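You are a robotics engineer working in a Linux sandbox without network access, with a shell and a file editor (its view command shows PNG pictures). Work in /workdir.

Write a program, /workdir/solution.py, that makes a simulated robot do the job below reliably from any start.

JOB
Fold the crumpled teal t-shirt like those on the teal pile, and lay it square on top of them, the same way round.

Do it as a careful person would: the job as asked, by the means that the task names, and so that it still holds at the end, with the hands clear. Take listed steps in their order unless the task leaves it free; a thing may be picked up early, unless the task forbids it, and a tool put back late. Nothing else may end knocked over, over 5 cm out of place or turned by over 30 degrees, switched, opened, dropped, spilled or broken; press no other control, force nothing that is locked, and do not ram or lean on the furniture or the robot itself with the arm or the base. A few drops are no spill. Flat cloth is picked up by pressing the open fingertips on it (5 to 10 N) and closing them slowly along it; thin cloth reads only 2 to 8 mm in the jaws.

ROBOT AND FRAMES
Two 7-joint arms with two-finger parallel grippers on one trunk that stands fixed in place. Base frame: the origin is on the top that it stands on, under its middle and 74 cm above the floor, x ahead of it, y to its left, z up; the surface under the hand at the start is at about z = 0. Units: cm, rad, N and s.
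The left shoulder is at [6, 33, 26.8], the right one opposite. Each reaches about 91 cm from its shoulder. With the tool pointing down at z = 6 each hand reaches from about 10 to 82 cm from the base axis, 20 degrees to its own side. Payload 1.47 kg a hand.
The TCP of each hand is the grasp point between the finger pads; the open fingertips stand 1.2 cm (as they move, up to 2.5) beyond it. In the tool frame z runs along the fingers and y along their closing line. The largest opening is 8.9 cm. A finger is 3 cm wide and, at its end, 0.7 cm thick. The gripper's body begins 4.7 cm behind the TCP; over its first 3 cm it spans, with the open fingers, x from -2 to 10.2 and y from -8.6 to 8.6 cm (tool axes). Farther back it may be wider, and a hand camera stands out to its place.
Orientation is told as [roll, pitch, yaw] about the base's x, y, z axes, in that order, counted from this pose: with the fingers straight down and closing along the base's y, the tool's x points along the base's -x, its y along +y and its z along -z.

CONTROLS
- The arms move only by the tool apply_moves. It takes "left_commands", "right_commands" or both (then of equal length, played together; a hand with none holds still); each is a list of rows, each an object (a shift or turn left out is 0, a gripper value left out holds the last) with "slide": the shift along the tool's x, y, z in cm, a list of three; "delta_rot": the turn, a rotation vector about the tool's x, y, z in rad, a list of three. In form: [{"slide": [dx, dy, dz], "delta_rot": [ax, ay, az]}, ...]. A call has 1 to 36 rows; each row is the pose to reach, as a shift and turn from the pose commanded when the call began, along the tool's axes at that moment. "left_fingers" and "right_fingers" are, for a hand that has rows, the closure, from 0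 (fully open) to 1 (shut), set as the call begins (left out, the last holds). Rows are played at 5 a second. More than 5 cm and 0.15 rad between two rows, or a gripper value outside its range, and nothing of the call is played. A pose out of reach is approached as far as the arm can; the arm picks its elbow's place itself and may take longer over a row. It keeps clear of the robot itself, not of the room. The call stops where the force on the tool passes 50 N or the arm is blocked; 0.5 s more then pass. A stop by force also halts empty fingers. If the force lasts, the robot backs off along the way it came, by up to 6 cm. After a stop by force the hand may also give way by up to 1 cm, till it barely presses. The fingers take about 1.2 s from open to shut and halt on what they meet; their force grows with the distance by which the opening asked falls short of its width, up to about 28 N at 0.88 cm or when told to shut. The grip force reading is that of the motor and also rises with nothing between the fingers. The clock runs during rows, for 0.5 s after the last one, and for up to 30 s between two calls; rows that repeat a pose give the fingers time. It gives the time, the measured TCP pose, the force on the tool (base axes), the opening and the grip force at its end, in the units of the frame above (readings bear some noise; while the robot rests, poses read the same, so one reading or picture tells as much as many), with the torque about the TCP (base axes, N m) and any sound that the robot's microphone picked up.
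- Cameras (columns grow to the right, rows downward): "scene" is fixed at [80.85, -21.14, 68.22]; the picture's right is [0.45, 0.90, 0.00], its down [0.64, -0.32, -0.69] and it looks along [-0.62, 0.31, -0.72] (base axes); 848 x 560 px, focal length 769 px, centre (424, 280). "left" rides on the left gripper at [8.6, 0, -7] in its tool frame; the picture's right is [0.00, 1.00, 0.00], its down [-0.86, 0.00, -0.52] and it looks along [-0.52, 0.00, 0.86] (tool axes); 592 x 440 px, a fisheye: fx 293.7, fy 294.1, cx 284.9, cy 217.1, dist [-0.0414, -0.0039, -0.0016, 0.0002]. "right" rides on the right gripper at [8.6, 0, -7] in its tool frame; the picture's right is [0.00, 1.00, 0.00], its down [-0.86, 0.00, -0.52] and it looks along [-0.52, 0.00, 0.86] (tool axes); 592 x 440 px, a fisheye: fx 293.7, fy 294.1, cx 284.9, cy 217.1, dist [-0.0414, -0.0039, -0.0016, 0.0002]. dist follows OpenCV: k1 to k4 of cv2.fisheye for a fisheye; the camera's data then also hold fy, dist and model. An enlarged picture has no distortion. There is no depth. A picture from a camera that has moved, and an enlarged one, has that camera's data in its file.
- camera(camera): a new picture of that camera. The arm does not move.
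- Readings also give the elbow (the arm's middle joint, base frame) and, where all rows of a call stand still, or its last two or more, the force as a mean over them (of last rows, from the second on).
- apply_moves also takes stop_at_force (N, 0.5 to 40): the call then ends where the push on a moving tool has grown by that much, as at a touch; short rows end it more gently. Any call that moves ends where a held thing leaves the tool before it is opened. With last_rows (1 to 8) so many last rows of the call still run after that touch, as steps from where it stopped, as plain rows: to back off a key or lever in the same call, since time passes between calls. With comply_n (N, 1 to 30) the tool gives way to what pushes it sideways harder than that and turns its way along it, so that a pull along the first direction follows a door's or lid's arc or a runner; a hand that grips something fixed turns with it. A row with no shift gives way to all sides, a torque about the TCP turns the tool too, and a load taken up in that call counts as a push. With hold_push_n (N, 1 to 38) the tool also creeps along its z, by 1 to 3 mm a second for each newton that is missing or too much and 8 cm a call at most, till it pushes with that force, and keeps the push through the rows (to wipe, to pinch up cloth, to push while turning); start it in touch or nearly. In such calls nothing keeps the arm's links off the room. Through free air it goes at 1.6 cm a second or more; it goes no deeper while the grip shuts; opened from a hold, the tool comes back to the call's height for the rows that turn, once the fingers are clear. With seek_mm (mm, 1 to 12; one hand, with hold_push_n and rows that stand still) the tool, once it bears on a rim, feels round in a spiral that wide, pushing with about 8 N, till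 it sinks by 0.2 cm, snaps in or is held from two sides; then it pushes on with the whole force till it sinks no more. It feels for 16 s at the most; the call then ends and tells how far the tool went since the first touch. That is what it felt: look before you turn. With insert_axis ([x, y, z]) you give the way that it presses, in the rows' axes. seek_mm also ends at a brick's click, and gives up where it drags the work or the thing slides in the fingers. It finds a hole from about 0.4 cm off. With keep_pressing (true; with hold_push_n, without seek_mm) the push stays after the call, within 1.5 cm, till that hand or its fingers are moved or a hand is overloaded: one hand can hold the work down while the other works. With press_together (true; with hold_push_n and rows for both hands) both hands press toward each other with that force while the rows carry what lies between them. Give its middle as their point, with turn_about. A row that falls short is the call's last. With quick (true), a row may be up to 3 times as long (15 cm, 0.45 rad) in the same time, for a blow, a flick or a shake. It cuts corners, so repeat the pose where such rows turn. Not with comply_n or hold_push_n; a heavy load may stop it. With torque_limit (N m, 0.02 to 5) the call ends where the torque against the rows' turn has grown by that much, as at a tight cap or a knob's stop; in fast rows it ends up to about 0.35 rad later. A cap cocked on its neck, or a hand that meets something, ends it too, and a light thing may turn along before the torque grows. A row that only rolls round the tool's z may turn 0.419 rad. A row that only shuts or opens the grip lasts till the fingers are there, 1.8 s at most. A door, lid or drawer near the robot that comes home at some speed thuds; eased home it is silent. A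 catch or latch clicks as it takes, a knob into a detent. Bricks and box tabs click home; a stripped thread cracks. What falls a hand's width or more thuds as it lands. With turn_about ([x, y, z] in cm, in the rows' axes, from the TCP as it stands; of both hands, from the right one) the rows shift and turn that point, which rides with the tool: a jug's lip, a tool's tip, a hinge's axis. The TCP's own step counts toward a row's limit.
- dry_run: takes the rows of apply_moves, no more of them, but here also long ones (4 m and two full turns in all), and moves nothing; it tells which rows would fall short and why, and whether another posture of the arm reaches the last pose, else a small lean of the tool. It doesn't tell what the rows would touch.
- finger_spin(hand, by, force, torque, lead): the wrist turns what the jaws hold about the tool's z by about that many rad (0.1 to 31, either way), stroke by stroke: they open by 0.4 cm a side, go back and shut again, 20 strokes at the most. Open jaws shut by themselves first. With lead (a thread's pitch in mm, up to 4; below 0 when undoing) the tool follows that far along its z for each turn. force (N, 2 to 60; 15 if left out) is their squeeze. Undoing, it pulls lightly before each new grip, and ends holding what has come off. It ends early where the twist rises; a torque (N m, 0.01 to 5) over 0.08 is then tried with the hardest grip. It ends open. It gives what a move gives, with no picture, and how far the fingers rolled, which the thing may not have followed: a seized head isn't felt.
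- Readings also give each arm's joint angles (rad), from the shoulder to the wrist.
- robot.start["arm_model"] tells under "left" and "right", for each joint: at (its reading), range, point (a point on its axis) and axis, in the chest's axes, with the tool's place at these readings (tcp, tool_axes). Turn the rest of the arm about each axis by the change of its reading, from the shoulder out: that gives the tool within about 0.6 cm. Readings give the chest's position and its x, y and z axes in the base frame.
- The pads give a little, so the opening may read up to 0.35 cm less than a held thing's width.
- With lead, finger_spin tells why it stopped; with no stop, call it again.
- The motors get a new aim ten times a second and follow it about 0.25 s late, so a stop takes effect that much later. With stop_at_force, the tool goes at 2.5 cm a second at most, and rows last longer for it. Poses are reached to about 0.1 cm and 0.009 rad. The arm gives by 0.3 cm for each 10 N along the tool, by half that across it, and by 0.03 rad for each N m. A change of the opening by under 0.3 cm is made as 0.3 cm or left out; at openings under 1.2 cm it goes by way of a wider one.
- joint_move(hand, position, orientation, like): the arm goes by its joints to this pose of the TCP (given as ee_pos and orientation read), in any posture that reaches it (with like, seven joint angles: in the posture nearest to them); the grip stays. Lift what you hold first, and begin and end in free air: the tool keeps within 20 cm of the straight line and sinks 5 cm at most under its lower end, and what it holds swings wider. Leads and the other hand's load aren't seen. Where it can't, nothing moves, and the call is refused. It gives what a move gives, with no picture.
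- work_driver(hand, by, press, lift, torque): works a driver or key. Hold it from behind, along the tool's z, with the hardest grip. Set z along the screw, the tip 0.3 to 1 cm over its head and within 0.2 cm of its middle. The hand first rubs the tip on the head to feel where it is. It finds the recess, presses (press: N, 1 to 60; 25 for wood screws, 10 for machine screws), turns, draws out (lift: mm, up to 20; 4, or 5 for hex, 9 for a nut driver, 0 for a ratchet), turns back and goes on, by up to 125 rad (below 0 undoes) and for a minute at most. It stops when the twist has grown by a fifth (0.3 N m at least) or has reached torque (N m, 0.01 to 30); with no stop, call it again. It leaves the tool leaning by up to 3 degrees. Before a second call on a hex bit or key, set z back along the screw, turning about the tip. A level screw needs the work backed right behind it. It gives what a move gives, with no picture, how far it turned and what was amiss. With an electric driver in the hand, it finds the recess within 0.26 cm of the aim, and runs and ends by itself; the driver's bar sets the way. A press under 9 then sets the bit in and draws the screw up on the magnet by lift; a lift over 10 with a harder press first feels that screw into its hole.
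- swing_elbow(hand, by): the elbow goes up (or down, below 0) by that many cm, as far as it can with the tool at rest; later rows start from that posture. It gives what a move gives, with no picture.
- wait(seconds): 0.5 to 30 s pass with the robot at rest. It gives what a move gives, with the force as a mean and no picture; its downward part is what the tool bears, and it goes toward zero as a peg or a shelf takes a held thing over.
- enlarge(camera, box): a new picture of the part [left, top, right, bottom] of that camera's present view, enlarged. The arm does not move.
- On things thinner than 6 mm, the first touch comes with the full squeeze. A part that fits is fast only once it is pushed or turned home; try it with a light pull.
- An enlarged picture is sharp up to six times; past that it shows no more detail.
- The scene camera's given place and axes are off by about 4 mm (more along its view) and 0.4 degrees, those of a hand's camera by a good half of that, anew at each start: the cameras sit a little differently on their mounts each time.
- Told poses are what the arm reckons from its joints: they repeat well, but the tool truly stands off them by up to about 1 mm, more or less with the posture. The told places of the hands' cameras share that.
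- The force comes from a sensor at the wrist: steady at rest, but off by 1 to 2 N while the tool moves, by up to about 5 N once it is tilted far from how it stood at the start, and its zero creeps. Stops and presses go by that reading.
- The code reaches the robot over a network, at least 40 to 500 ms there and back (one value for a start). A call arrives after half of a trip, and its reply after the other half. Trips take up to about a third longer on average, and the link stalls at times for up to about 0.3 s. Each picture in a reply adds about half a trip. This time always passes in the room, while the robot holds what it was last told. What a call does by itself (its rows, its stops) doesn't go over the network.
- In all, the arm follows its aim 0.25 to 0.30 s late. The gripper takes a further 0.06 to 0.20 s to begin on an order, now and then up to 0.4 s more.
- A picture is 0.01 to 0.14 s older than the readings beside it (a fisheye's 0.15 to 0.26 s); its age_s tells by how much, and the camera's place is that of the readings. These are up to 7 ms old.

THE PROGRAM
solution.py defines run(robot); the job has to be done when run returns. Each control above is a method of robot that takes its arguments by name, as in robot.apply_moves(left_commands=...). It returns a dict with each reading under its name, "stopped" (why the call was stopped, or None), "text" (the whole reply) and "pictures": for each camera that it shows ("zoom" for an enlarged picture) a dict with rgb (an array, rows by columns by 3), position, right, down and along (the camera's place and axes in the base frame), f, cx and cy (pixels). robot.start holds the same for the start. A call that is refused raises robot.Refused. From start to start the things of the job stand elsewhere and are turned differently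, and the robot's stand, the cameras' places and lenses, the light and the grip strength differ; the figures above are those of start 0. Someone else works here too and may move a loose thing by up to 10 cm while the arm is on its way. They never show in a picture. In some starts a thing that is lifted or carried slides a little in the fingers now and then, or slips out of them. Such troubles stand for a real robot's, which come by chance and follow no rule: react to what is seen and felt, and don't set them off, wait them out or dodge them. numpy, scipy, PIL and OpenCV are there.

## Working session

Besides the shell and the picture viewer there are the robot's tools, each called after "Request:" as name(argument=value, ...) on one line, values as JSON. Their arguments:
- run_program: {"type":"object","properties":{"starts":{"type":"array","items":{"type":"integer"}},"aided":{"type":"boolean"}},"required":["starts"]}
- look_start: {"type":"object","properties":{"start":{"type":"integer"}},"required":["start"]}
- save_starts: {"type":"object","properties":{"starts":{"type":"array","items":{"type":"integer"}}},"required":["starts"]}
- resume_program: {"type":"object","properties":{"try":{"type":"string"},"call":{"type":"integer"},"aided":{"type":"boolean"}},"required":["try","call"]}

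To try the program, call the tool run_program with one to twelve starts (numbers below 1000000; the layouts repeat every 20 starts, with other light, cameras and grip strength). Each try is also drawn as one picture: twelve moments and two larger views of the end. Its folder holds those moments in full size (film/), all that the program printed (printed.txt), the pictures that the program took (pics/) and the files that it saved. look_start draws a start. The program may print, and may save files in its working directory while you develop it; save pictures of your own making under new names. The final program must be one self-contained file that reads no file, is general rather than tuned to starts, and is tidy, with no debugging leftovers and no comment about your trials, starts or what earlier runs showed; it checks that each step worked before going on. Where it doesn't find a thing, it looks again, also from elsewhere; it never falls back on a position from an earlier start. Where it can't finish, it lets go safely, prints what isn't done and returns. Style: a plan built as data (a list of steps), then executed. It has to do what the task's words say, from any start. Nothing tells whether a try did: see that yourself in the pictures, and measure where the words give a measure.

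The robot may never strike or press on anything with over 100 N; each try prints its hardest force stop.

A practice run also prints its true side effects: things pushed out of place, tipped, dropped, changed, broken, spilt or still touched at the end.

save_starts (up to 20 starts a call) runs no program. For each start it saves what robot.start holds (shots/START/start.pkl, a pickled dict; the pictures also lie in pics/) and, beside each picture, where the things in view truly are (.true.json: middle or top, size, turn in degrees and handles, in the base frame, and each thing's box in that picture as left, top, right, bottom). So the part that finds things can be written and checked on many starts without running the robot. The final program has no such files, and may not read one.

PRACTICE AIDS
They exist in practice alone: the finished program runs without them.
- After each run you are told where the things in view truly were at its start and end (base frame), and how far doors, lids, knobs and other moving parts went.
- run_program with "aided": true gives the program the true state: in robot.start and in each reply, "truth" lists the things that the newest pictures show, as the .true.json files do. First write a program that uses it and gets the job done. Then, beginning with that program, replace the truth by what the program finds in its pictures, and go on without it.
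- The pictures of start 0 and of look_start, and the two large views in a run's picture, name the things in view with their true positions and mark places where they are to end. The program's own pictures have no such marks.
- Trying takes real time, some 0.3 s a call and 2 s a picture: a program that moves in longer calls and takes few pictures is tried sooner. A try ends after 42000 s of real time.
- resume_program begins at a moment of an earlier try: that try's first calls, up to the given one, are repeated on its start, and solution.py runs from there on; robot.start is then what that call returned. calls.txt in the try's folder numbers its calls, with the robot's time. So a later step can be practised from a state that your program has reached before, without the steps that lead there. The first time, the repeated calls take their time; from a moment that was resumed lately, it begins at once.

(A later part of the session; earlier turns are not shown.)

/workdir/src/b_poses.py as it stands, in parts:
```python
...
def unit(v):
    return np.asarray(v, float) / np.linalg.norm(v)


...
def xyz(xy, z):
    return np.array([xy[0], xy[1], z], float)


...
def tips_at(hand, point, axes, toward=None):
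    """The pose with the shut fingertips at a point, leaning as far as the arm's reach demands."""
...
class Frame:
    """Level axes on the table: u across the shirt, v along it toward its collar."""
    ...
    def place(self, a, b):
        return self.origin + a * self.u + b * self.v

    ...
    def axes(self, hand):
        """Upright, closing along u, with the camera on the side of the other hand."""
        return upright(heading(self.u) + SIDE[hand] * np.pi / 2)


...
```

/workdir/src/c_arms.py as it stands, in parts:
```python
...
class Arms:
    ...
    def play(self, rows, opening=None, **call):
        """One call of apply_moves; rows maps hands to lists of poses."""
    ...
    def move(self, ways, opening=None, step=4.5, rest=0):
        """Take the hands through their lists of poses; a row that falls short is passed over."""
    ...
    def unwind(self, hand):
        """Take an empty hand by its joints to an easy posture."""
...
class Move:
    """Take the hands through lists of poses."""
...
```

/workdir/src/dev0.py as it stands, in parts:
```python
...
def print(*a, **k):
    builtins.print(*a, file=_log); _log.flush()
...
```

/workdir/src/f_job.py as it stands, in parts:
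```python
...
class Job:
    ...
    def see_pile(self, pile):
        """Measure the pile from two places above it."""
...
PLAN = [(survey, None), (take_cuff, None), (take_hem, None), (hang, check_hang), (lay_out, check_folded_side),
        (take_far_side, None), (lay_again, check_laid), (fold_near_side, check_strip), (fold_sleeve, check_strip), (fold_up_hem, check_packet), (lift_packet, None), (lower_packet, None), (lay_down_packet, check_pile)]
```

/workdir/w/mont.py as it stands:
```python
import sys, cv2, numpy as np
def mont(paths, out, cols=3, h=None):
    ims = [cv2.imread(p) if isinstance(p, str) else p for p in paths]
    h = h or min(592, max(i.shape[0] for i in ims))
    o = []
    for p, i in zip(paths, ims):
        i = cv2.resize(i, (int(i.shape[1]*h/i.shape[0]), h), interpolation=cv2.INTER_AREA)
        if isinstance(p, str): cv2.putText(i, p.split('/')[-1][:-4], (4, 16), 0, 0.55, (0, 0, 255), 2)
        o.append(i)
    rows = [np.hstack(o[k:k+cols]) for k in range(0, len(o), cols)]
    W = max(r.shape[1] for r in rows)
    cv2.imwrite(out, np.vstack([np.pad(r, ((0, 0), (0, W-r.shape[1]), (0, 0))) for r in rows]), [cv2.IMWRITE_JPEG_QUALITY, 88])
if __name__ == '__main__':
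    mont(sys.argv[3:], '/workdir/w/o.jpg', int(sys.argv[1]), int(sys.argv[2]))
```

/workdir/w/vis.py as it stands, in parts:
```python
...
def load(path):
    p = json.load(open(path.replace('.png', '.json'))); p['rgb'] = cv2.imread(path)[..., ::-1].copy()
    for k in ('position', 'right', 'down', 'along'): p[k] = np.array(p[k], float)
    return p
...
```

```bash
cd /workdir && cat src/dev0.py w/v.py w/e.py mk.sh; ls w runs | head -150; nproc
```

```text
# ---- development harness
import os, re, time, builtins, json
START = int((re.findall(r"start(\d+)", os.getcwd()) or [0])[0])
_log = open("log.txt", "a")
def print(*a, **k):
    builtins.print(*a, file=_log); _log.flush()
class Spy:
    def __init__(s, r): s.r = r; s.start = r.start; s.Refused = r.Refused; s.t0 = time.time(); s.n = 0; s.truth = {}; s.note(r.start)
    def note(s, l):
        for t in l.get("truth") or []: s.truth.setdefault(t["name"], {}); s.truth[t["name"]][t["centre"][2] > 2.5 if "folded" in t["name"] else 0] = t
    def __getattr__(s, name):
        def call(**k):
            l = getattr(s.r, name)(**k); s.n += 1; s.note(l)
            if name in ("apply_moves", "joint_move", "wait", "swing_elbow"):
                extra = [x for x in l["text"].split("\n") if not x.startswith(("t:", "left_", "right_", "chest", "left joints", "right joints"))]
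                f = lambda v, n=1: ",".join(f"{x:.{n}f}" for x in v)
                print(f"#{s.n} t={l['t']:.0f} {name[:5]}", " | ".join(
                    f"{f(l[h+'_ee_pos'])} o{f(l[h+'_orientation'],2)} F{f(l[h+'_ft_force'])} w{l[h+'_gripper_width']} g{l[h+'_grip_force']:.0f} j{f(l[h+'_joint angles'])} e{f(l[h+'_elbow'],0)}" for h in HANDS), *[e[:260] for e in extra])
            return l
        return call
def truth(robot, tag=""):
    t = robot.truth.get("teal t-shirt", {}).get(0); p = robot.truth.get("folded teal t-shirt", {}).get(True)
    if t: print("   TRUTH", tag, t["own_corners"], "neck", t["neck"], "open", t["lies_open"], "top", t["top_z"], "pile", p and (p["centre"], p["yaw"]))
def save_pics(name, pics):
    import pickle; pickle.dump(pics, open(name + ".pkl", "wb"))
def vary():
    del PLAN[:10]
def resume(job):
    check_packet(job)
LAY = {1: (42, 35), 4: (47, 50), 7: (47, 35), 8: (42, 50), 16: (42, 50), 19: (42, 50), 11: (42, 45), 12: (37, 45), 18: (47, 50)}
def run(robot):
    np.set_printoptions(precision=2, suppress=True, legacy="1.25")
    robot = Spy(robot); job = Job(robot); vary()
    plan = PLAN[0][0]
    try:
        if robot.start["t"] > 1:
            c = np.array(LAY.get(START % 20, (47, 45)), float)
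            job.pile = Pile(Frame(c, BASE.u), 35, 27.8, 3.8); job.bench = Frame(np.array([43.5, min(c[1] - 19.4, 32)]), BASE.u)
            resume(job)
        for plan, check in PLAN:
            for attempt in range(3):
                try:
                    print("==", plan.__name__); job.arms.run(plan(job)); break
                except Moved as e:
                    print("MOVED", e); job.arms.run([Release()])
            robot.camera(camera="scene")
            if check: check(job)
            truth(robot)
    except Trouble as e:
        print("TROUBLE", e); builtins.print("TROUBLE", plan.__name__, e); robot.camera(camera="scene")
cd /workdir; cat src/[a-z]_*.py src/dev0.py w/v.py w/e.py > solution.py; python3 -m pyflakes solution.py 2>/dev/null; python3 -c "import ast;ast.parse(open('solution.py').read())"
runs:
002_start1
003_start0
004_start0
005_start10
005_start2
005_start7
006_start2
007_start10
008_start10
008_start110
008_start130
008_start30
008_start50
008_start70
008_start90
009_start10
010_start10
010_start12
010_start17
010_start5
011_start10
011_start110
011_start30
011_start50
011_start70
011_start90
012_start30
013_start30
014_start30
015_start30
016_start30
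017_start30
018_start20
018_start21
018_start22
018_start23
018_start24
018_start25
018_start26
018_start27
018_start28
018_start29
018_start31
018_start32
019_start33
019_start34
019_start35
019_start36
019_start38
019_start39
019_start40
019_start41
019_start42
019_start43
019_start44
019_start47
020_start46
020_start48
020_start49
020_start51
020_start52
020_start53
020_start54
020_start55
020_start60
020_start61
020_start62
020_start67
021_start63
021_start64
021_start66
021_start68
021_start69
021_start71
021_start72
021_start73
021_start74
021_start75
021_start76
021_start78
022_start79
022_start80
022_start81
022_start82
022_start83
022_start84
022_start86
022_start87
022_start88
022_start89
022_start91
022_start92
023_start80
024_start80

w:
base.py
e.py
lib0.py
lk.py
ly.py
m_left.jpg
m_right.jpg
m_scene.jpg
mont.py
o.jpg
o1.jpg
o2.jpg
ov.py
pv.py
see.py
st.py
t1.py
t2.py
t3.py
tv.py
v.py
vis.py
ws.py
2
```

```bash
cd /workdir && cat w/pv.py w/lk.py w/base.py w/ly.py; grep -h TRUTH runs/024_start80/log.txt | tail -2; ls runs/024_start80; tail -12 runs/024_start80/log.txt | cut -c1-330
```

```text
"""pv.py [h] runs... : the pile at the end, top view (and heights), with the true pile's box"""
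import sys, glob, os, re, numpy as np, cv2
sys.path.insert(0,'/workdir/w')
from vis import load, grid, save, sweep
import vis
from mont import mont
LAY={1:(42,35),4:(47,50),7:(47,35),8:(42,50),16:(42,50),11:(42,45),12:(37,45),18:(47,50)}
def pile_view(run, heights):
    c=LAY.get(int(run.split('start')[1])%20,(47,45))
    ps = [load(f) for f in sorted(glob.glob(f'{run}/pics/*_left.png'))[-2:]]
    xr, yr, s = (c[0]-24, c[0]+24), (c[1]-20, c[1]+20), 8
    z, q, X, Y = sweep(ps, xr, yr, s=4, zs=np.arange(-1, 12, 0.2), sig=0.8)
    z = cv2.medianBlur(z.astype('f4'), 5); z = cv2.resize(z, None, fx=2, fy=2)
    X, Y = np.meshgrid(np.arange(xr[0], xr[1], 1/s), np.arange(yr[0], yr[1], 1/s), indexing='ij')
    u, v = vis.project(ps[0], np.stack([X, Y, 0*z+5.5], -1)); im = cv2.remap(ps[0]['rgb'], u.astype('f4'), v.astype('f4'), cv2.INTER_CUBIC)
    im = np.clip(im*(np.array([65,145,130])/np.median(im[120:260,100:220].reshape(-1,3),0)),0,255).astype('u1')
    hm = cv2.applyColorMap(np.clip(z/10*255, 0, 255).astype('u1'), cv2.COLORMAP_TURBO)
    box = np.array([[-17.5,-13.9],[17.5,-13.9],[17.5,13.9],[-17.5,13.9]]); a=np.radians(1); box = box@np.array([[np.cos(a),np.sin(a)],[-np.sin(a),np.cos(a)]])
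    pts = ((box + [24,20])*s)[:, ::-1].astype('i4')
    im = np.ascontiguousarray(im[..., ::-1])
    for i in (im, hm): cv2.polylines(i, [pts], True, (255,255,255), 1)
    cv2.putText(im, os.path.basename(run), (4, 14), 0, 0.5, (0, 0, 255), 1)
    return np.hstack([im, hm]) if heights else im
if __name__ == '__main__':
    h=sys.argv[1]=='h'
    mont([pile_view(r,h) for r in sys.argv[1+h:]], '/workdir/w/o.jpg', 3 if h else 6, 340)
"""lk.py K[,K] runs...: top view of the K-th saved look"""
exec(open('/workdir/w/base.py').read())
from vis import grid
ims=[]; lo,hi=(8,-58),(70,32)
for r in sys.argv[2:]:
    fs=sorted(glob.glob(f'{r}/look*.pkl'))
    for k in sys.argv[1].split(','):
        try: ps=pickle.load(open(fs[int(k)],'rb'))
        except IndexError: continue
        for p in ps:
            tl=colours(p['rgb'])[0]
            if tl.sum()>500: p['rgb']=np.clip(p['rgb']*(np.array([65,145,130])/np.median(p['rgb'][tl],0)),0,255).astype('u1')
        c=Canvas(TopView(ps,0.6),lo,hi); c.im=grid(c.im,(lo[0],hi[0]),(lo[1],hi[1]),5); c.text(os.path.basename(r)+' '+k,30); ims.append(c.im)
mont(ims,'/workdir/w/o.jpg',(6 if len(ims)>12 else 4) if len(ims)>4 else 2,(215 if len(ims)>12 else 280) if len(ims)>4 else 450)
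import sys, glob, pickle, os
sys.path.insert(0, '/workdir/w')
for f in sorted(glob.glob('/workdir/src/[a-z]_*.py')): exec(compile(open(f).read(), f, 'exec'))
from mont import mont
def pk(run, name): return pickle.load(open(f'/workdir/runs/{run}/{name}.pkl', 'rb'))
class Canvas:
    def __init__(s, view, lo, hi, k=1):
        i0, j0 = ((np.array(lo) - view.LOW) / CELL).astype(int); i1, j1 = ((np.array(hi) - view.LOW) / CELL).astype(int)
        s.lo = view.LOW + np.array([i0, j0]) * CELL; s.k = k / CELL
        s.im = cv2.resize(np.ascontiguousarray(view.rgb[i0:i1, j0:j1, ::-1]), None, fx=k, fy=k)
    def px(s, p): return tuple(int(round(x)) for x in ((np.array(p)[:2] - s.lo) * s.k)[::-1])
    def dot(s, p, c=(0, 0, 255), m=0): cv2.drawMarker(s.im, s.px(p), c, m, 8, 1)
    def line(s, pts, c=(255, 255, 255), closed=True): cv2.polylines(s.im, [np.array([s.px(p) for p in pts], 'i4')], closed, c, 1)
    def text(s, t, y=14): cv2.putText(s.im, t, (3, y), 0, 0.45, (0, 0, 255), 1)
exec(open('/workdir/w/base.py').read())
ims=[]
for r in sys.argv[1:]:
    for f in sorted(glob.glob(f'{r}/lay*.pkl'))[-2:]:
        ps=pickle.load(open(f,'rb')); m=np.mean([p['position'][:2] for p in ps],0)
        c=Canvas(TopView(ps,6),m-[38,28],m+[14,28],1.3); c.text(r[5:]+f[-7:-4]); ims.append(c.im)
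mont(ims,'/workdir/w/o.jpg',5,330)
   TRUTH  [[39.3, 29.4, 3.3], [40.4, 56.6, 4.2], [38.7, 48.1, 4.0], [38.7, 40.6, 4.4]] neck [27.8, 43.9, 3.3] open 0.29 top 19.0 pile ([47.0, 45.0, 2.9], 91.0)
   TRUTH  [[39.6, 29.3, 3.1], [40.8, 57.0, 4.2], [39.0, 48.2, 4.0], [38.8, 40.6, 4.5]] neck [28.6, 43.6, 4.0] open 0.34 top 9.1 pile ([47.0, 45.0, 2.9], 91.0)
calls.txt
film
film.png
lay022.pkl
lay026.pkl
log.txt
look003.pkl
pics
printed.txt
solution.py
   TRUTH  [[39.3, 29.4, 3.3], [40.4, 56.6, 4.2], [38.7, 48.1, 4.0], [38.7, 40.6, 4.4]] neck [27.8, 43.9, 3.3] open 0.29 top 19.0 pile ([47.0, 45.0, 2.9], 91.0)
== lay_down_packet
#28 t=186 apply 61.0,57.2,10.2 o0.00,0.15,1.61 F-0.2,-0.9,0.3 w0.61 g21 j1.9,-1.2,-1.8,1.5,-1.0,1.4,-1.4 e18,58,37 | 61.2,31.0,9.5 o0.45,0.70,-1.31 F0.1,0.5,-0.2 w0.34 g28 j0.7,1.2,0.3,0.9,0.3,0.3,-1.2 e27,-13,33
#29 t=188 apply 61.0,57.3,10.2 o0.00,0.15,1.61 F0.1,-0.3,-0.2 w3.12 g0 j1.9,-1.2,-1.8,1.5,-1.0,1.4,-1.5 e18,58,37 | 61.2,31.0,9.5 o0.46,0.70,-1.30 F0.7,-0.6,-0.5 w3.04 g0 j0.7,1.2,0.3,0.9,0.3,0.3,-1.2 e27,-13,33
#30 t=190 apply 61.0,58.0,22.1 o0.00,0.15,1.61 F0.0,0.0,-0.3 w3.12 g0 j1.9,-1.1,-1.7,1.3,-0.9,1.6,-1.5 e19,56,41 | 60.0,28.4,20.1 o0.45,0.70,-1.30 F0.6,-0.3,-0.3 w3.04 g0 j0.7,0.9,0.2,1.2,0.4,0.4,-1.2 e25,-16,42
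#32 t=192 apply 61.0,57.9,22.1 o0.00,0.15,1.61 F0.2,0.1,-0.2 w3.12 g0 j1.9,-1.1,-1.7,1.3,-0.9,1.6,-1.5 e19,56,41 | 45.5,-2.4,32.0 o0.00,0.01,-1.57 F0.5,0.2,-0.5 w3.04 g0 j0.6,0.1,0.0,1.7,0.0,1.4,-0.9 e12,-29,56
#33 t=193 apply 61.0,57.9,25.1 o0.00,0.15,1.61 F0.0,0.2,0.0 w3.12 g0 j1.9,-1.0,-1.7,1.2,-0.9,1.7,-1.5 e20,55,42 | 45.5,-2.5,32.0 o0.00,0.00,-1.57 F0.5,0.1,-0.5 w3.04 g0 j0.6,0.1,0.0,1.7,0.0,1.4,-0.9 e12,-29,56
#34 t=196 joint 56.1,55.8,32.0 o-0.00,0.00,1.58 F-0.2,0.3,-0.3 w3.12 g0 j-0.3,0.3,-0.2,1.5,0.1,1.4,-2.0 e18,37,54 | 45.5,-2.4,32.0 o0.00,0.00,-1.57 F0.8,0.1,-0.4 w3.04 g0 j0.6,0.1,0.0,1.7,0.0,1.4,-0.9 e12,-29,56
#35 t=199 apply 42.4,54.6,38.0 o0.00,0.35,1.57 F-0.1,0.0,-0.3 w8.85 g0 j-0.4,0.0,-0.3,1.6,0.3,1.8,-2.2 e10,36,56 | 45.5,-2.4,31.9 o0.00,0.00,-1.57 F0.5,-0.1,-0.6 w3.04 g0 j0.6,0.1,0.0,1.7,0.0,1.4,-0.9 e12,-29,56
#37 t=200 apply 52.3,54.5,38.0 o-0.00,0.35,1.57 F-0.2,0.0,-0.3 w8.85 g0 j-0.4,0.3,-0.3,1.2,0.4,1.8,-2.2 e18,39,53 | 45.5,-2.5,32.0 o0.00,0.00,-1.57 F0.6,-0.1,-0.6 w3.04 g0 j0.6,0.1,0.0,1.7,0.0,1.4,-0.9 e12,-29,56
end Pile(frame=Frame(origin=array([47.76, 44.63]), u=array([1.  , 0.05])), length=38.11131791339488, width=32.05633639977987, top=5.4, label=Frame(origin=array([44.84, 43.67]), u=array([1.  , 0.07])))
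   TRUTH  [[39.6, 29.3, 3.1], [40.8, 57.0, 4.2], [39.0, 48.2, 4.0], [38.8, 40.6, 4.5]] neck [28.6, 43.6, 4.0] open 0.34 top 9.1 pile ([47.0, 45.0, 2.9], 91.0)
```

```bash
cd /workdir && python3 w/pv.py runs/022_start8[0-468] runs/022_start9[12] runs/024_start80 2>&1 | tail -20
```

```text
(no output)
```

View /workdir/w/o.jpg

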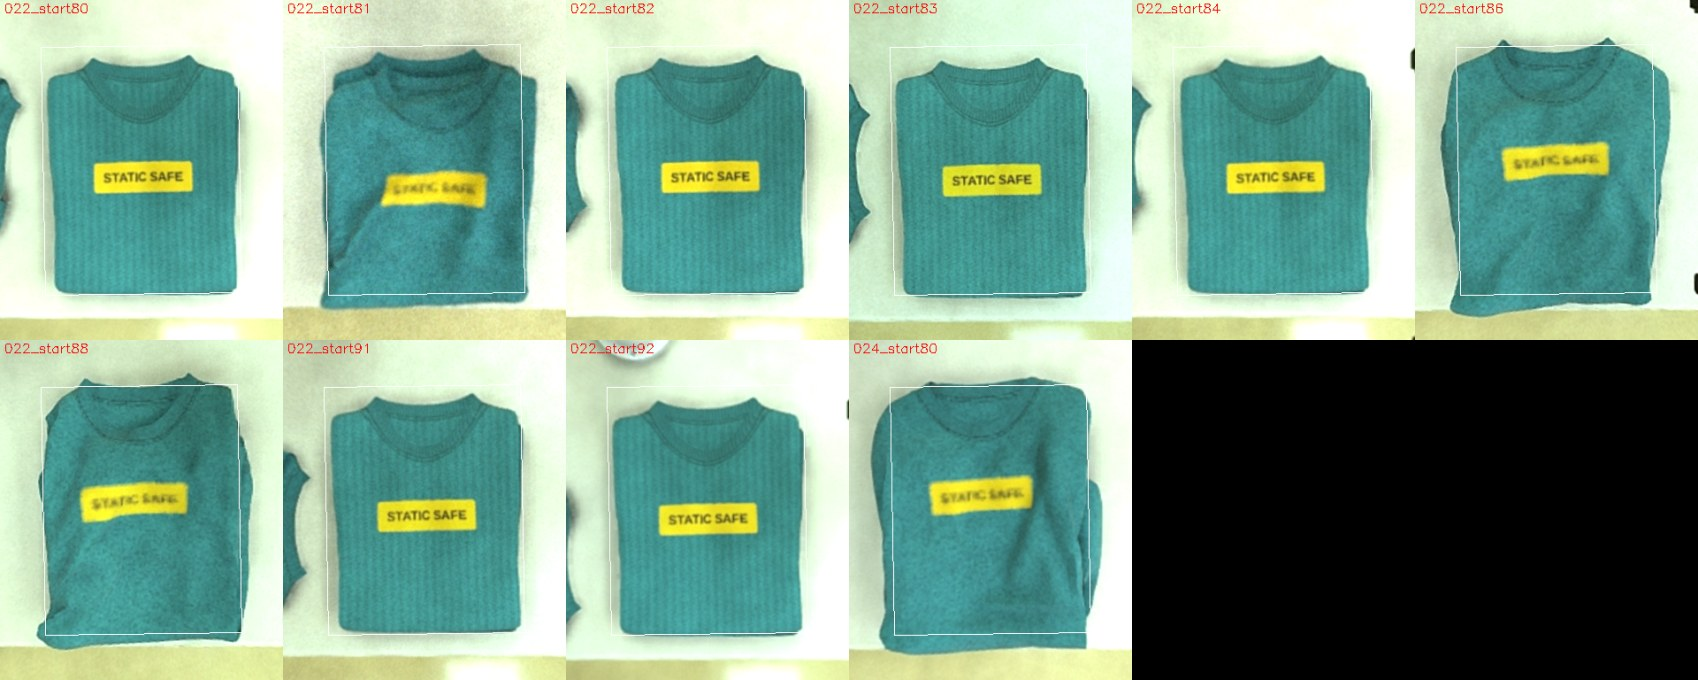

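```bash
cd /workdir && ls shots | head -30; cat shots/0/pics/*scene*.true.json | head -c 3000; ls start0/pics
```

```text
0
1
10
11
12
13
14
15
16
17
18
19
2
3
4
5
6
7
8
9
{"time_s": 0.0, "things": [{"name": "teal t-shirt", "centre": [47.2, 4.0, 2.0], "corners": [[39.0, -19.0, 2.1], [48.1, -24.1, 0.8], [59.2, 25.9, 0.7], [51.1, 24.6, 1.9]], "top_z": 8.9, "own_corners": [[60.3, 6.1, 0.2], [56.1, 9.0, 0.2], [55.6, 5.8, 0.5], [50.9, 10.1, 6.8]], "lies_open": 0.26, "neck": [44.0, -20.5, 0.8], "box": [215, 341, 751, 560]}, {"name": "folded teal t-shirt", "centre": [47.0, 45.0, 2.9], "size": [28.6, 37.2, 2.0], "yaw": 91.0, "tilt": 0, "foot_top_z": [2.0, 3.9], "box": [636, 187, 848, 459]}, {"name": "folded teal t-shirt", "centre": [46.4, 45.7, 0.9], "size": [28.6, 37.2, 2.0], "yaw": 89.0, "tilt": 0, "foot_top_z": [-0.4, 2.2], "box": [641, 263, 848, 470]}]}000_left.json
000_left.png
000_right.json
000_right.png
000_scene.json
000_scene.png
```

```bash
cd /workdir && python3 w/lk.py 4,5 runs/022_start80 runs/022_start84 runs/022_start91 runs/022_start82; for s in 80 84 91 82 83 92; do grep -h TRUTH runs/022_start$s/log.txt | tail -2 | cut -c1-170; done
```

```text
   TRUTH  [[51.1, -43.0, 1.3], [35.8, -40.8, 1.5], [46.7, 11.5, 2.5], [37.3, 11.1, 0.8]] neck [43.5, 24.0, 0.2] open 0.51 top 3.5 pile ([47.0, 45.0, 2.9], 91.0)
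   TRUTH  [[51.6, 19.7, 1.9], [35.4, 17.4, 2.5], [46.7, 10.3, 2.1], [37.3, 9.9, 0.7]] neck [43.5, 22.9, 0.2] open 0.28 top 5.3 pile ([47.0, 45.0, 2.9], 91.0)
   TRUTH  [[49.7, -37.8, 1.6], [36.5, -36.4, 1.1], [45.5, 14.3, 1.1], [37.6, 15.8, 0.5]] neck [43.3, 28.1, 0.2] open 0.53 top 4.3 pile ([47.0, 50.0, 2.9], 91.0)
   TRUTH  [[52.2, 20.3, 3.8], [36.3, 15.3, 4.1], [45.7, 13.5, 1.1], [37.8, 14.7, 0.5]] neck [43.4, 27.2, 0.2] open 0.28 top 5.8 pile ([47.0, 50.0, 2.9], 91.0)
   TRUTH  [[49.8, -42.5, 0.8], [36.4, -42.0, 0.8], [48.1, 11.1, 2.2], [37.7, 11.1, 0.6]] neck [43.7, 23.7, 0.2] open 0.52 top 3.6 pile ([42.0, 44.9, 2.9], 91.0)
   TRUTH  [[55.3, 10.5, 4.0], [36.0, 13.1, 3.3], [48.0, 11.1, 1.6], [37.6, 11.1, 0.5]] neck [43.7, 23.7, 0.2] open 0.26 top 6.7 pile ([42.0, 44.9, 2.9], 91.0)
   TRUTH  [[49.1, -41.7, 1.1], [39.1, -38.1, 2.1], [48.9, 11.0, 2.7], [35.9, 11.1, 0.6]] neck [44.3, 23.8, 0.2] open 0.5 top 4.2 pile ([47.0, 45.0, 2.9], 91.0)
   TRUTH  [[50.7, 15.0, 2.4], [33.7, 8.6, 1.6], [49.4, 10.6, 1.9], [36.1, 10.3, 0.6]] neck [44.2, 23.1, 0.2] open 0.29 top 5.6 pile ([47.0, 45.0, 2.9], 91.0)
   TRUTH  [[49.0, -43.4, 1.1], [39.5, -43.3, 1.0], [50.5, 9.3, 2.8], [37.0, 10.7, 0.6]] neck [44.6, 23.1, 0.2] open 0.54 top 2.8 pile ([47.0, 45.0, 2.9], 91.0)
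   TRUTH  [[49.5, 13.2, 3.6], [41.0, 17.4, 3.6], [50.4, 9.4, 1.9], [37.1, 10.7, 0.5]] neck [44.6, 23.1, 0.2] open 0.26 top 5.6 pile ([47.0, 45.0, 2.9], 91.0)
   TRUTH  [[50.9, -42.9, 0.9], [38.0, -42.0, 0.7], [46.0, 9.2, 1.5], [36.8, 11.0, 0.5]] neck [43.4, 23.1, 0.2] open 0.51 top 3.8 pile ([37.0, 44.9, 2.9], 91.0)
   TRUTH  [[51.7, 16.3, 1.3], [36.5, 11.8, 4.0], [46.0, 8.5, 1.1], [36.9, 10.3, 0.5]] neck [43.6, 22.3, 0.2] open 0.29 top 5.7 pile ([37.0, 44.9, 2.9], 91.0)
```

View /workdir/w/o.jpg

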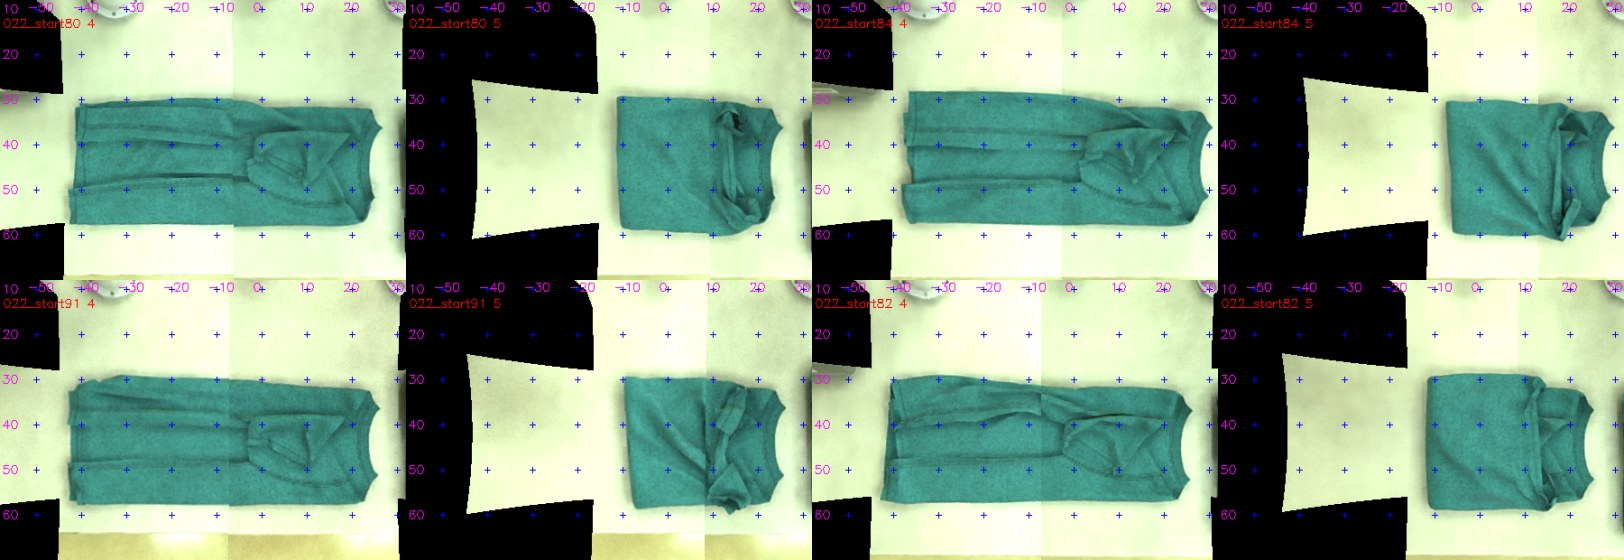

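```bash
cd /workdir && python3 - <<'E'
import json,glob
for s in range(20):
    seen={}
    for f in glob.glob(f'shots/{s}/pics/*.true.json'):
        for t in json.load(open(f))['things']:
            if 't-shirt' not in t['name'] or 'teal' not in t['name']: seen[t['name']]=(t.get('centre'),t.get('size'))
    print(s,seen)
E
python3 w/mont.py 4 300 shots/4/pics/000_scene.png shots/6/pics/000_scene.png shots/11/pics/000_scene.png shots/12/pics/000_scene.png shots/5/pics/000_scene.png shots/17/pics/000_scene.png shots/1/pics/000_scene.png shots/8/pics/000_scene.png
```

```text
0 {}
1 {}
2 {}
3 {}
4 {}
5 {}
6 {}
7 {}
8 {}
9 {}
10 {}
11 {}
12 {}
13 {}
14 {}
15 {}
16 {}
17 {}
18 {}
19 {}
```

View /workdir/w/o.jpg

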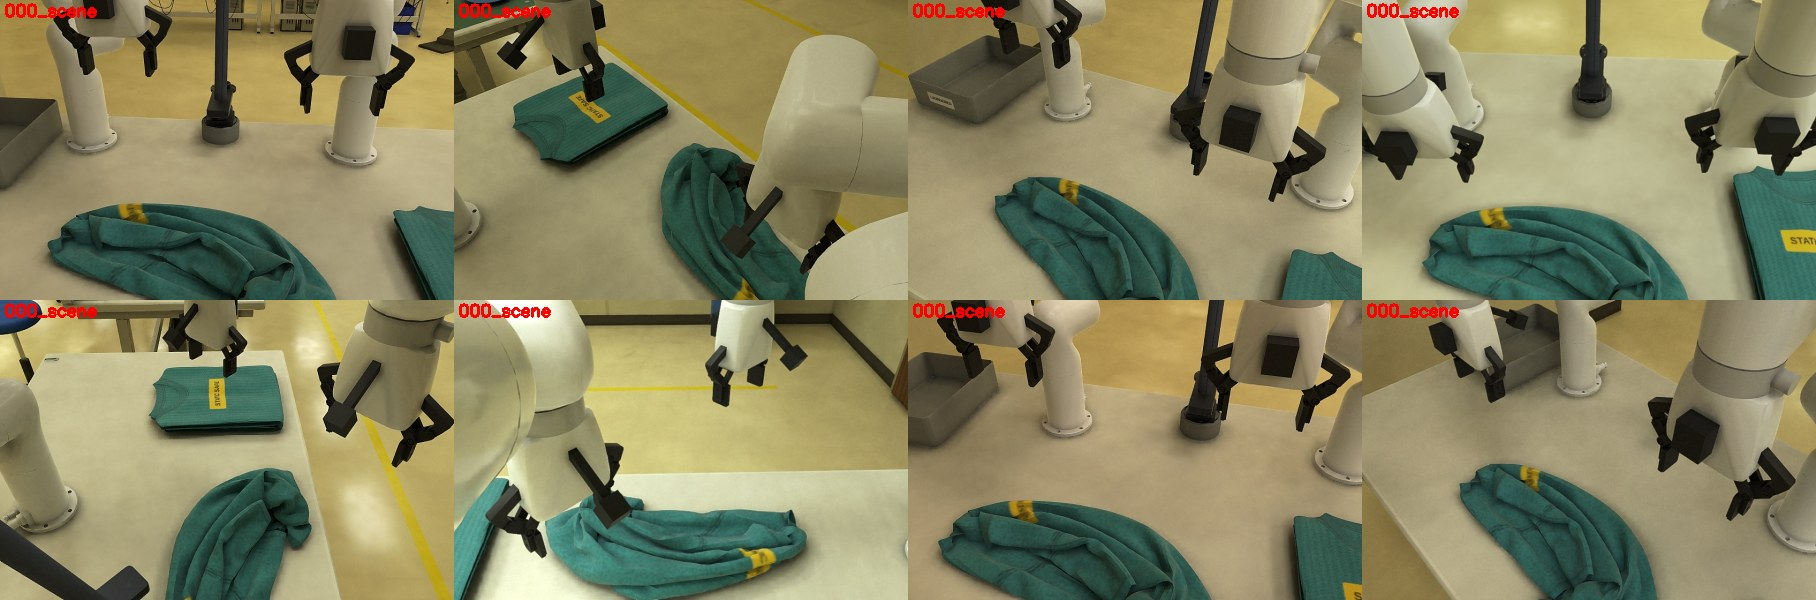

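```bash
cd /workdir && tail -12 runs/024_start80/calls.txt | cut -c1-100; cat > w/v.py <<'E'
def pat(job, side, stations, depth=0.6):
    pile = job.pile; frame = pile.frame; axes = frame.axes("left")
    way = []
    for a in stations:
        out, inn = side * (pile.width / 2 + 5.5), side * (pile.width / 2 + 1.5 - depth)
        if not way: way.append(tips_at("left", xyz(frame.place(a, out), 16), axes))
        way += [tips_at("left", xyz(frame.place(a, b), pile.top + 0.2), axes) for b in (out, inn, inn, out)]
    way.append(tips_at("left", xyz(frame.place(a, out), 16), axes))
    return [Move({"left": way}, 2.5, step=3)]
def pats(job):
    return pat(job, 1, (-6, -1, 4, 9, 14)) + pat(job, -1, (-13, -8, -3, 2))
def look(job):
    print("end", job.see_pile(job.pile))
def press(job):
    pile = job.pile; frame = pile.frame; axes = frame.axes("left"); arms = job.arms
    for a, b in ((-8, 9), (-2, 9), (4, 9), (10, 9), (14, 9), (14,3), (14,-3), (14, -9), (8, -9), (2, -9), (-4, -9), (-10, -9)):
        arms.move({"left": [tips_at("left", xyz(frame.place(a, b), 11), axes)]}, 3)
        arms.play({"left": [tips_at("left", xyz(frame.place(a, b), z), axes) for z in (7, 4.3)]}, stop_at_force=10)
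        arms.move({"left": [tips_at("left", xyz(frame.place(a, b), 11), axes)]})
    return []
def vary():
    PLAN[:] = [(pats, look), (press, look)]
def resume(job):
    job.pile.frame = Frame(job.pile.frame.origin, unit([1, 0.0175]))
    job.arms.unwind("left")
E
sh mk.sh
```

```text
127 183.7 s camera
128 185.9 s apply_moves
129 187.7 s apply_moves
130 189.6 s apply_moves
131 189.8 s camera
132 192.3 s apply_moves
133 193.3 s apply_moves
134 196.5 s joint_move
135 198.9 s apply_moves
136 199.0 s camera
137 200.4 s apply_moves
138 200.5 s camera
```

Request:
resume_program(try="runs/024_start80", call=138, aided=true)

```text
start 80: the program ran to its end; ended at 242 s after 16 calls; force stops 0; side effects: shirt is still touched; picture: runs/025_start80/film.png
truly, at the start (base frame, cm): teal t-shirt middle [47.2, 4.0, 2.0], its own corners (two of the hem, then the upper outer ends) [[60.3, 6.1, 0.2], [56.1, 9.0, 0.2], [55.6, 5.8, 0.5], [50.9, 10.1, 6.8]], the middle of its top edge [44.0, -20.5, 0.8], 26% lying open; folded teal t-shirt middle [47.0, 45.0, 2.9], turned 91.0 degrees; folded teal t-shirt middle [46.4, 45.7, 0.9], turned 89.0 degrees
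truly, at the end (base frame, cm): teal t-shirt middle [49.9, 45.2, 5.0], its own corners (two of the hem, then the upper outer ends) [[39.5, 30.7, 2.3], [41.6, 58.3, 4.2], [39.6, 49.3, 4.0], [38.9, 41.8, 4.4]], the middle of its top edge [28.9, 45.4, 4.0], 33% lying open; folded teal t-shirt middle [47.4, 45.6, 2.9], turned 88.0 degrees; folded teal t-shirt middle [46.8, 46.7, 0.9], turned 86.0 degrees
TROUBLE press a move was stopped: stopped in row 2 (left hand): the force on the tool changed by as much as was asked; the commanded pose now lies on the row's line, as far along as the tool got
```

```bash
cd /workdir && cut -c1-140 runs/025_start80/log.txt | grep -v "^#.* joint" ; python3 w/pv.py h runs/024_start80 runs/025_start80; cp w/o.jpg w/o1.jpg; ls runs/025_start80/pics runs/025_start80/film
```

```text
== pats
#2 t=210 apply 55.7,60.0,6.5 o0.00,-0.01,1.59 F0.2,0.7,0.1 w2.43 g0 j-0.3,0.5,-0.2,1.8,0.2,0.8,-2.2 e24,40,50 | 45.5,-2.4,31.9 o0.00,0.00,-1
#3 t=213 apply 60.6,64.7,18.5 o0.00,0.00,1.59 F-0.1,0.4,-0.6 w2.43 g0 j-0.4,0.6,-0.2,1.3,0.1,1.2,-2.2 e25,41,48 | 45.5,-2.4,31.9 o0.00,0.00,
#4 t=221 apply 44.4,27.8,6.6 o0.00,0.00,1.59 F-1.0,0.3,-0.1 w2.43 g0 j0.0,0.0,0.1,2.5,0.0,0.6,-1.4 e12,32,56 | 45.5,-2.4,31.9 o0.00,0.00,-1.
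#5 t=225 apply 49.4,25.7,18.5 o-0.01,-0.00,1.59 F-0.1,0.1,-0.2 w2.43 g0 j0.1,-0.1,0.1,2.2,0.0,1.0,-1.4 e10,32,56 | 45.5,-2.4,31.9 o0.00,0.00
#7 t=227 apply 41.9,54.6,38.1 o0.01,0.35,1.59 F0.0,0.3,-0.3 w8.85 g0 j-0.3,-0.0,-0.4,1.6,0.3,1.8,-2.2 e10,36,56 | 45.5,-2.4,31.9 o0.00,0.00,
#9 t=230 apply 51.8,54.8,38.1 o-0.00,0.35,1.59 F0.1,0.1,0.9 w8.89 g0 j-0.3,0.3,-0.4,1.2,0.4,1.8,-2.2 e18,39,53 | 45.5,-2.4,31.9 o0.00,0.00,-
end Pile(frame=Frame(origin=array([47.96, 45.06]), u=array([ 1.  , -0.03])), length=38.318395789179455, width=30.51048359776635, top=5.4, la
   TRUTH  [[39.5, 30.7, 2.3], [41.8, 58.1, 4.1], [39.6, 49.3, 4.0], [38.9, 41.8, 4.4]] neck [28.9, 45.4, 4.0] open 0.33 top 9.0 pile ([47.4,
== press
#11 t=233 apply 38.9,53.9,13.5 o0.00,-0.00,1.58 F-0.2,0.2,-0.2 w2.96 g0 j-0.2,-0.1,-0.4,2.5,-0.1,0.8,-2.1 e6,35,56 | 45.5,-2.4,31.9 o0.00,0.
#12 t=236 apply 39.0,53.9,7.2 o-0.01,-0.00,1.59 F-0.3,-0.7,6.3 w3.0 g0 j-0.2,0.0,-0.4,2.5,0.0,0.6,-2.1 e11,36,56 | 45.5,-2.4,31.9 o0.00,0.00
#13 t=237 apply 38.7,53.8,13.2 o0.00,0.01,1.58 F-0.3,0.1,-0.2 w2.96 g0 j-0.2,-0.1,-0.4,2.5,-0.1,0.8,-2.1 e6,35,56 | 45.5,-2.4,31.9 o0.00,0.0
#14 t=238 apply 44.9,54.0,13.5 o0.01,-0.00,1.59 F0.1,0.4,-0.2 w2.96 g0 j-0.1,0.0,-0.3,2.3,0.0,0.8,-2.1 e12,36,56 | 45.5,-2.4,31.9 o0.00,0.00
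#15 t=242 apply 45.0,54.1,7.7 o-0.01,-0.00,1.59 F0.1,0.3,4.6 w2.96 g0 j-0.2,0.2,-0.3,2.3,0.1,0.6,-2.1 e15,36,55 | 45.5,-2.4,31.9 o0.00,0.00,
TROUBLE a move was stopped: stopped in row 2 (left hand): the force on the tool changed by as much as was asked; the commanded pose now lies
runs/025_start80/film:
00_136s.png
01_144s.png
02_154s.png
03_162s.png
04_175s.png
05_186s.png
06_210s.png
07_221s.png
08_225s.png
09_237s.png
10_242s.png
11_242s.png

runs/025_start80/pics:
167_left.json
167_left.png
175_scene.json
175_scene.png
177_left.json
177_left.png
179_left.json
179_left.png
186_scene.json
186_scene.png
```

View /workdir/w/o.jpg

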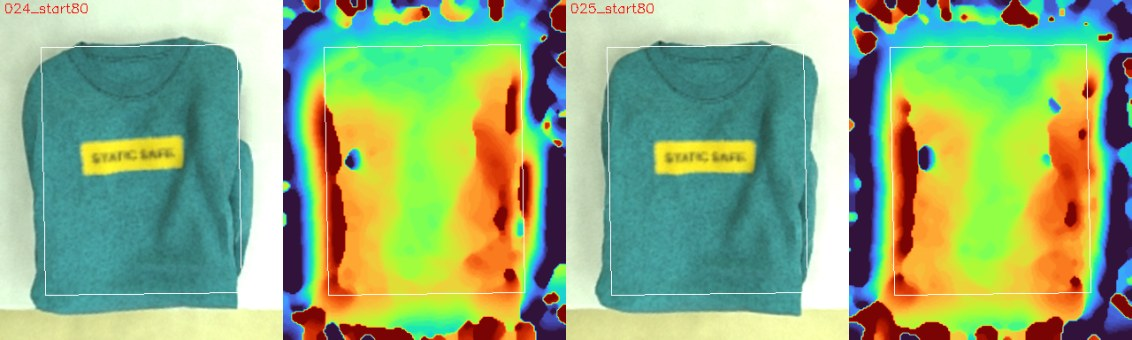

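```bash
cd /workdir && python3 w/mont.py 3 400 runs/024_start80/film/0[2-7]*.png; ls runs/024_start80/film
```

```text
00_136s.png
01_144s.png
02_154s.png
03_154s.png
04_162s.png
05_169s.png
06_179s.png
07_184s.png
08_190s.png
09_190s.png
10_200s.png
11_201s.png
```

View /workdir/w/o.jpg

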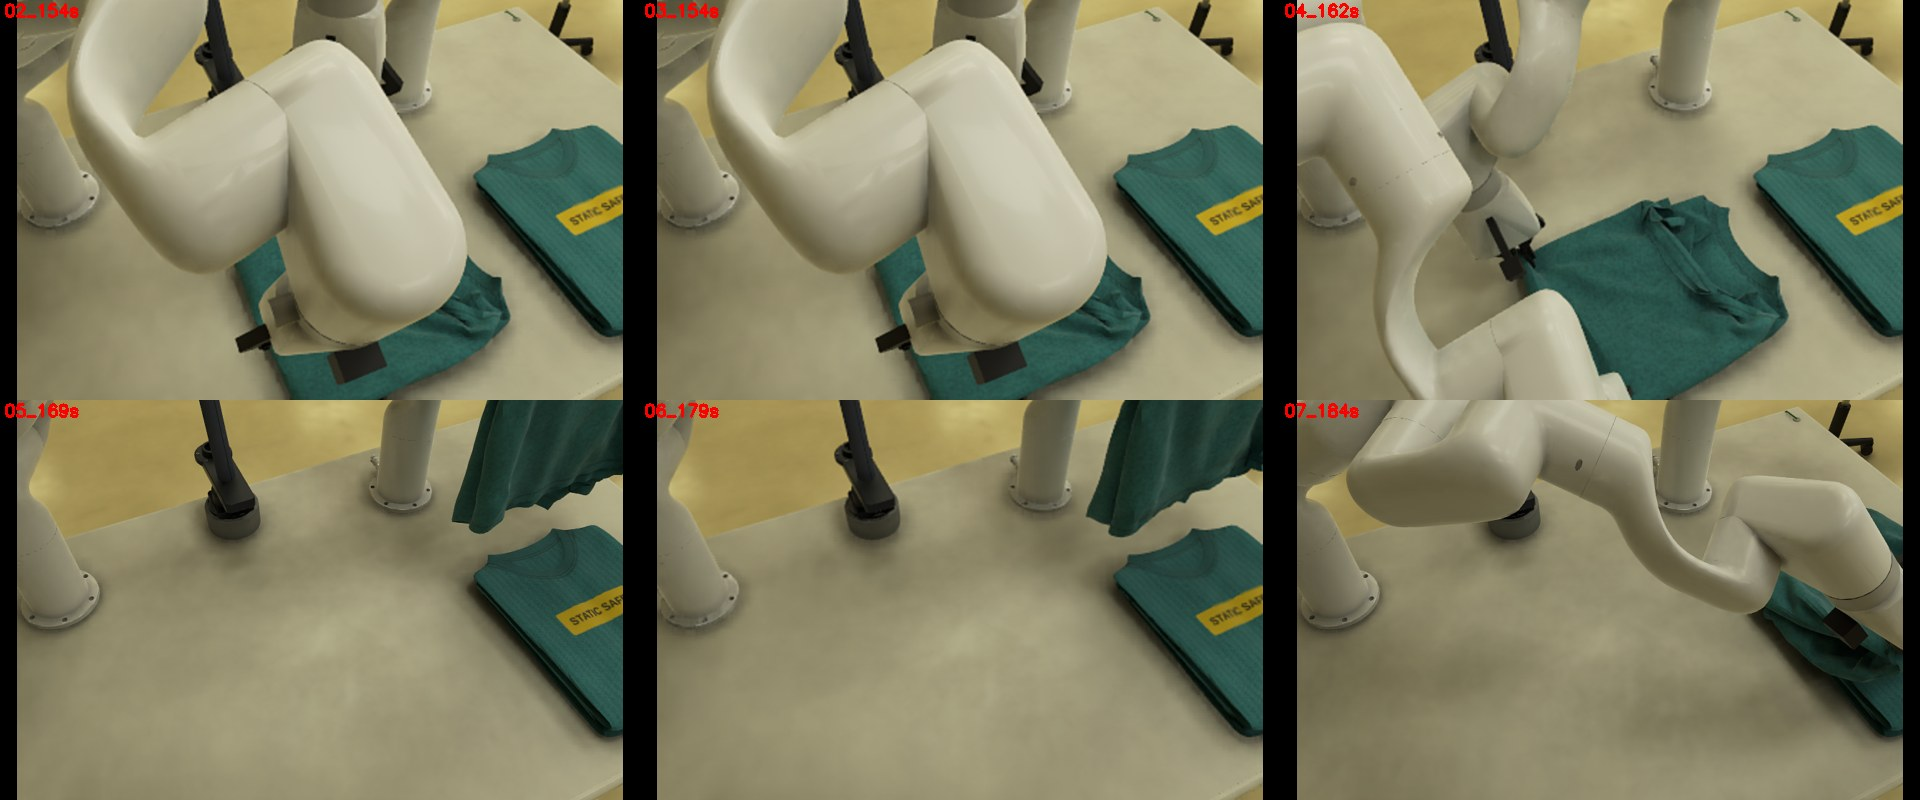

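```bash
cd /workdir && cp -r src src_foldend && grep -n "==\|flat Frame" runs/022_start80/log.txt | cut -c1-250 | tail -9; grep -A7 "== fold_up_hem" runs/022_start80/log.txt | cut -c1-300; sed -n 84,101p runs/022_start80/calls.txt | tr '\n' ';'; python3 - <<'E'
import pickle
s=pickle.load(open('/workdir/shots/0/start.pkl','rb'))
print([j['range'] for j in s['arm_model']['right']['joints']] if 'joints' in s['arm_model']['right'] else s['arm_model']['right'])
E
```

```text
51:== lay_again
56:flat Frame(origin=array([57.97, 26.87]), u=array([1., 0.])) len 67.0 collar -13.172962283878803 sides [[-34.2, 0.0], [-41.8, 0.0], [-43.4, -0.0], [-37.2, 0.4], [-37.0, -0.4], [-36.2, -0.0], [-35.3, 0.3]]
58:== fold_near_side
68:flat Frame(origin=array([57.55, 26.47]), u=array([ 1., -0.])) len 67.1 collar -13.548293903412835 sides [[-25.1, -0.3], [-31.5, -0.1], [-28.3, -0.1], [-27.0, -0.0], [-27.2, 0.0], [-27.0, -0.2], [-26.7, 0.1]]
70:== fold_sleeve
79:flat Frame(origin=array([57.61, 26.47]), u=array([ 1., -0.])) len 67.1 collar -13.506499905580373 sides [[-25.4, -0.2], [-25.8, 0.0], [-25.5, 0.1], [-27.5, 0.1], [-27.6, -0.0], [-27.0, -0.2], [-26.8, 0.0]]
81:== fold_up_hem
91:flat Frame(origin=array([59.88, 25.3 ]), u=array([ 1.  , -0.04])) len 35.4 collar -15.62643873009534 sides [[-27.5, -2.2], [-28.5, 0.7], [-29.2, 0.1], [-29.0, -0.0]]
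93:== carry
== fold_up_hem
#89 t=118 apply 32.5,-5.0,24.6 o0.00,0.01,1.56 F0.2,-0.1,-0.2 w4.41 g0 j0.0,1.1,-0.6 e8,29,56 | 56.2,-41.0,24.5 o0.00,-0.00,-1.57 F0.5,0.0,-0.3 w4.37 g0 j0.1,1.2,-1.8 e15,-33,55
#90 t=120 apply 31.8,-39.4,7.9 o-0.10,0.40,2.36 F-0.3,0.0,0.2 w4.41 g0 j-0.4,0.9,0.8 e14,6,37 | 56.2,-40.9,7.6 o-0.10,-0.00,-2.36 F0.3,0.4,-0.2 w4.37 g0 j0.4,0.9,-1.2 e23,-30,51
#93 t=123 apply 31.7,-39.4,3.0 o-0.10,0.41,2.35 F-0.2,-0.1,2.3 w4.45 g0 j-0.5,0.8,0.8 e14,5,34 | 56.3,-41.1,2.8 o-0.10,0.01,-2.37 F0.7,-0.6,2.7 w4.41 g0 j0.4,0.8,-1.3 e25,-30,49
#94 t=125 apply 31.9,-39.4,3.2 o-0.10,0.40,2.35 F2.3,0.9,5.9 w0.42 g11 j-0.4,0.8,0.8 e14,5,34 | 56.3,-41.0,2.8 o-0.10,-0.00,-2.36 F-0.3,0.5,5.9 w0.53 g7 j0.4,0.8,-1.3 e25,-30,50
#95 t=126 apply 31.9,-39.4,3.2 o-0.10,0.40,2.35 F1.9,0.8,6.0 w0.42 g10 j-0.4,0.8,0.8 e14,5,34 | 56.3,-41.0,2.8 o-0.10,-0.00,-2.36 F-0.5,0.6,5.9 w0.53 g7 j0.4,0.8,-1.3 e25,-30,50
#96 t=132 apply 33.8,16.1,5.0 o0.55,-0.02,3.13 F-0.1,0.2,0.4 w0.34 g11 j1.1,0.5,-0.7 e9,33,57 | 55.8,15.5,5.8 o-0.00,-0.01,3.14 F0.7,-0.5,-0.4 w0.49 g6 j0.4,1.2,0.6 e24,-11,37
#97 t=134 apply 33.8,16.1,5.0 o0.55,-0.02,3.13 F-0.5,0.1,0.1 w3.08 g0 j1.1,0.5,-0.7 e9,33,57 | 55.8,15.6,5.8 o-0.00,-0.01,3.14 F0.5,-0.6,-0.2 w3.08 g0 j0.4,1.2,0.6 e24,-11,37
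84 112.6 s apply_moves;85 112.7 s camera;86 114.9 s apply_moves;87 115.0 s camera;88 115.1 s camera;89 117.7 s apply_moves;90 120.3 s apply_moves;91 120.4 s camera;92 120.6 s camera;93 123.2 s apply_moves;94 125.4 s apply_moves;95 126.5 s apply_moves;96 132.3 s apply_moves;97 133.9 s apply_moves;98 135.9 s apply_moves;99 136.0 s camera;100 140.2 s apply_moves;101 140.3 s camera;{'at': [1.42506, -0.54262, -0.84928, 2.14292, -0.40509, 1.39417, -2.41205], 'range': [[-3.05433, 3.05433], [-2.02458, 2.05949], [-3.05433, 3.05433], [-0.05236, 3.15905], [-3.05433, 3.05433], [-1.65806, 3.10669], [-3.05433, 3.05433]], 'point': [[6.0, -33.0, 0.0], [6.0, -33.0, 0.0], [3.8, -47.97, 25.09], [8.13, -45.61, 26.88], [36.25, -24.59, 27.84], [36.25, -24.59, 27.84], [41.91, -19.54, 18.13]], 'axis': [[0.0, 0.0, 1.0], [-0.9894, 0.1452, 0.0], [-0.075, -0.511, 0.8563], [-0.5602, 0.732, 0.3877], [0.7342, 0.6555, -0.1769], [-0.6661, 0.7459, -0.0001], [-0.0008, -0.0008, -1.0]], 'slides': [False, False, False, False, False, False, False], 'tcp': [41.9, -19.55, 3.15], 'tool_axes': [[-1.0, 0.0006, 0.0008], [0.0006, 1.0, -0.0008], [-0.0008, -0.0008, -1.0]]}
```

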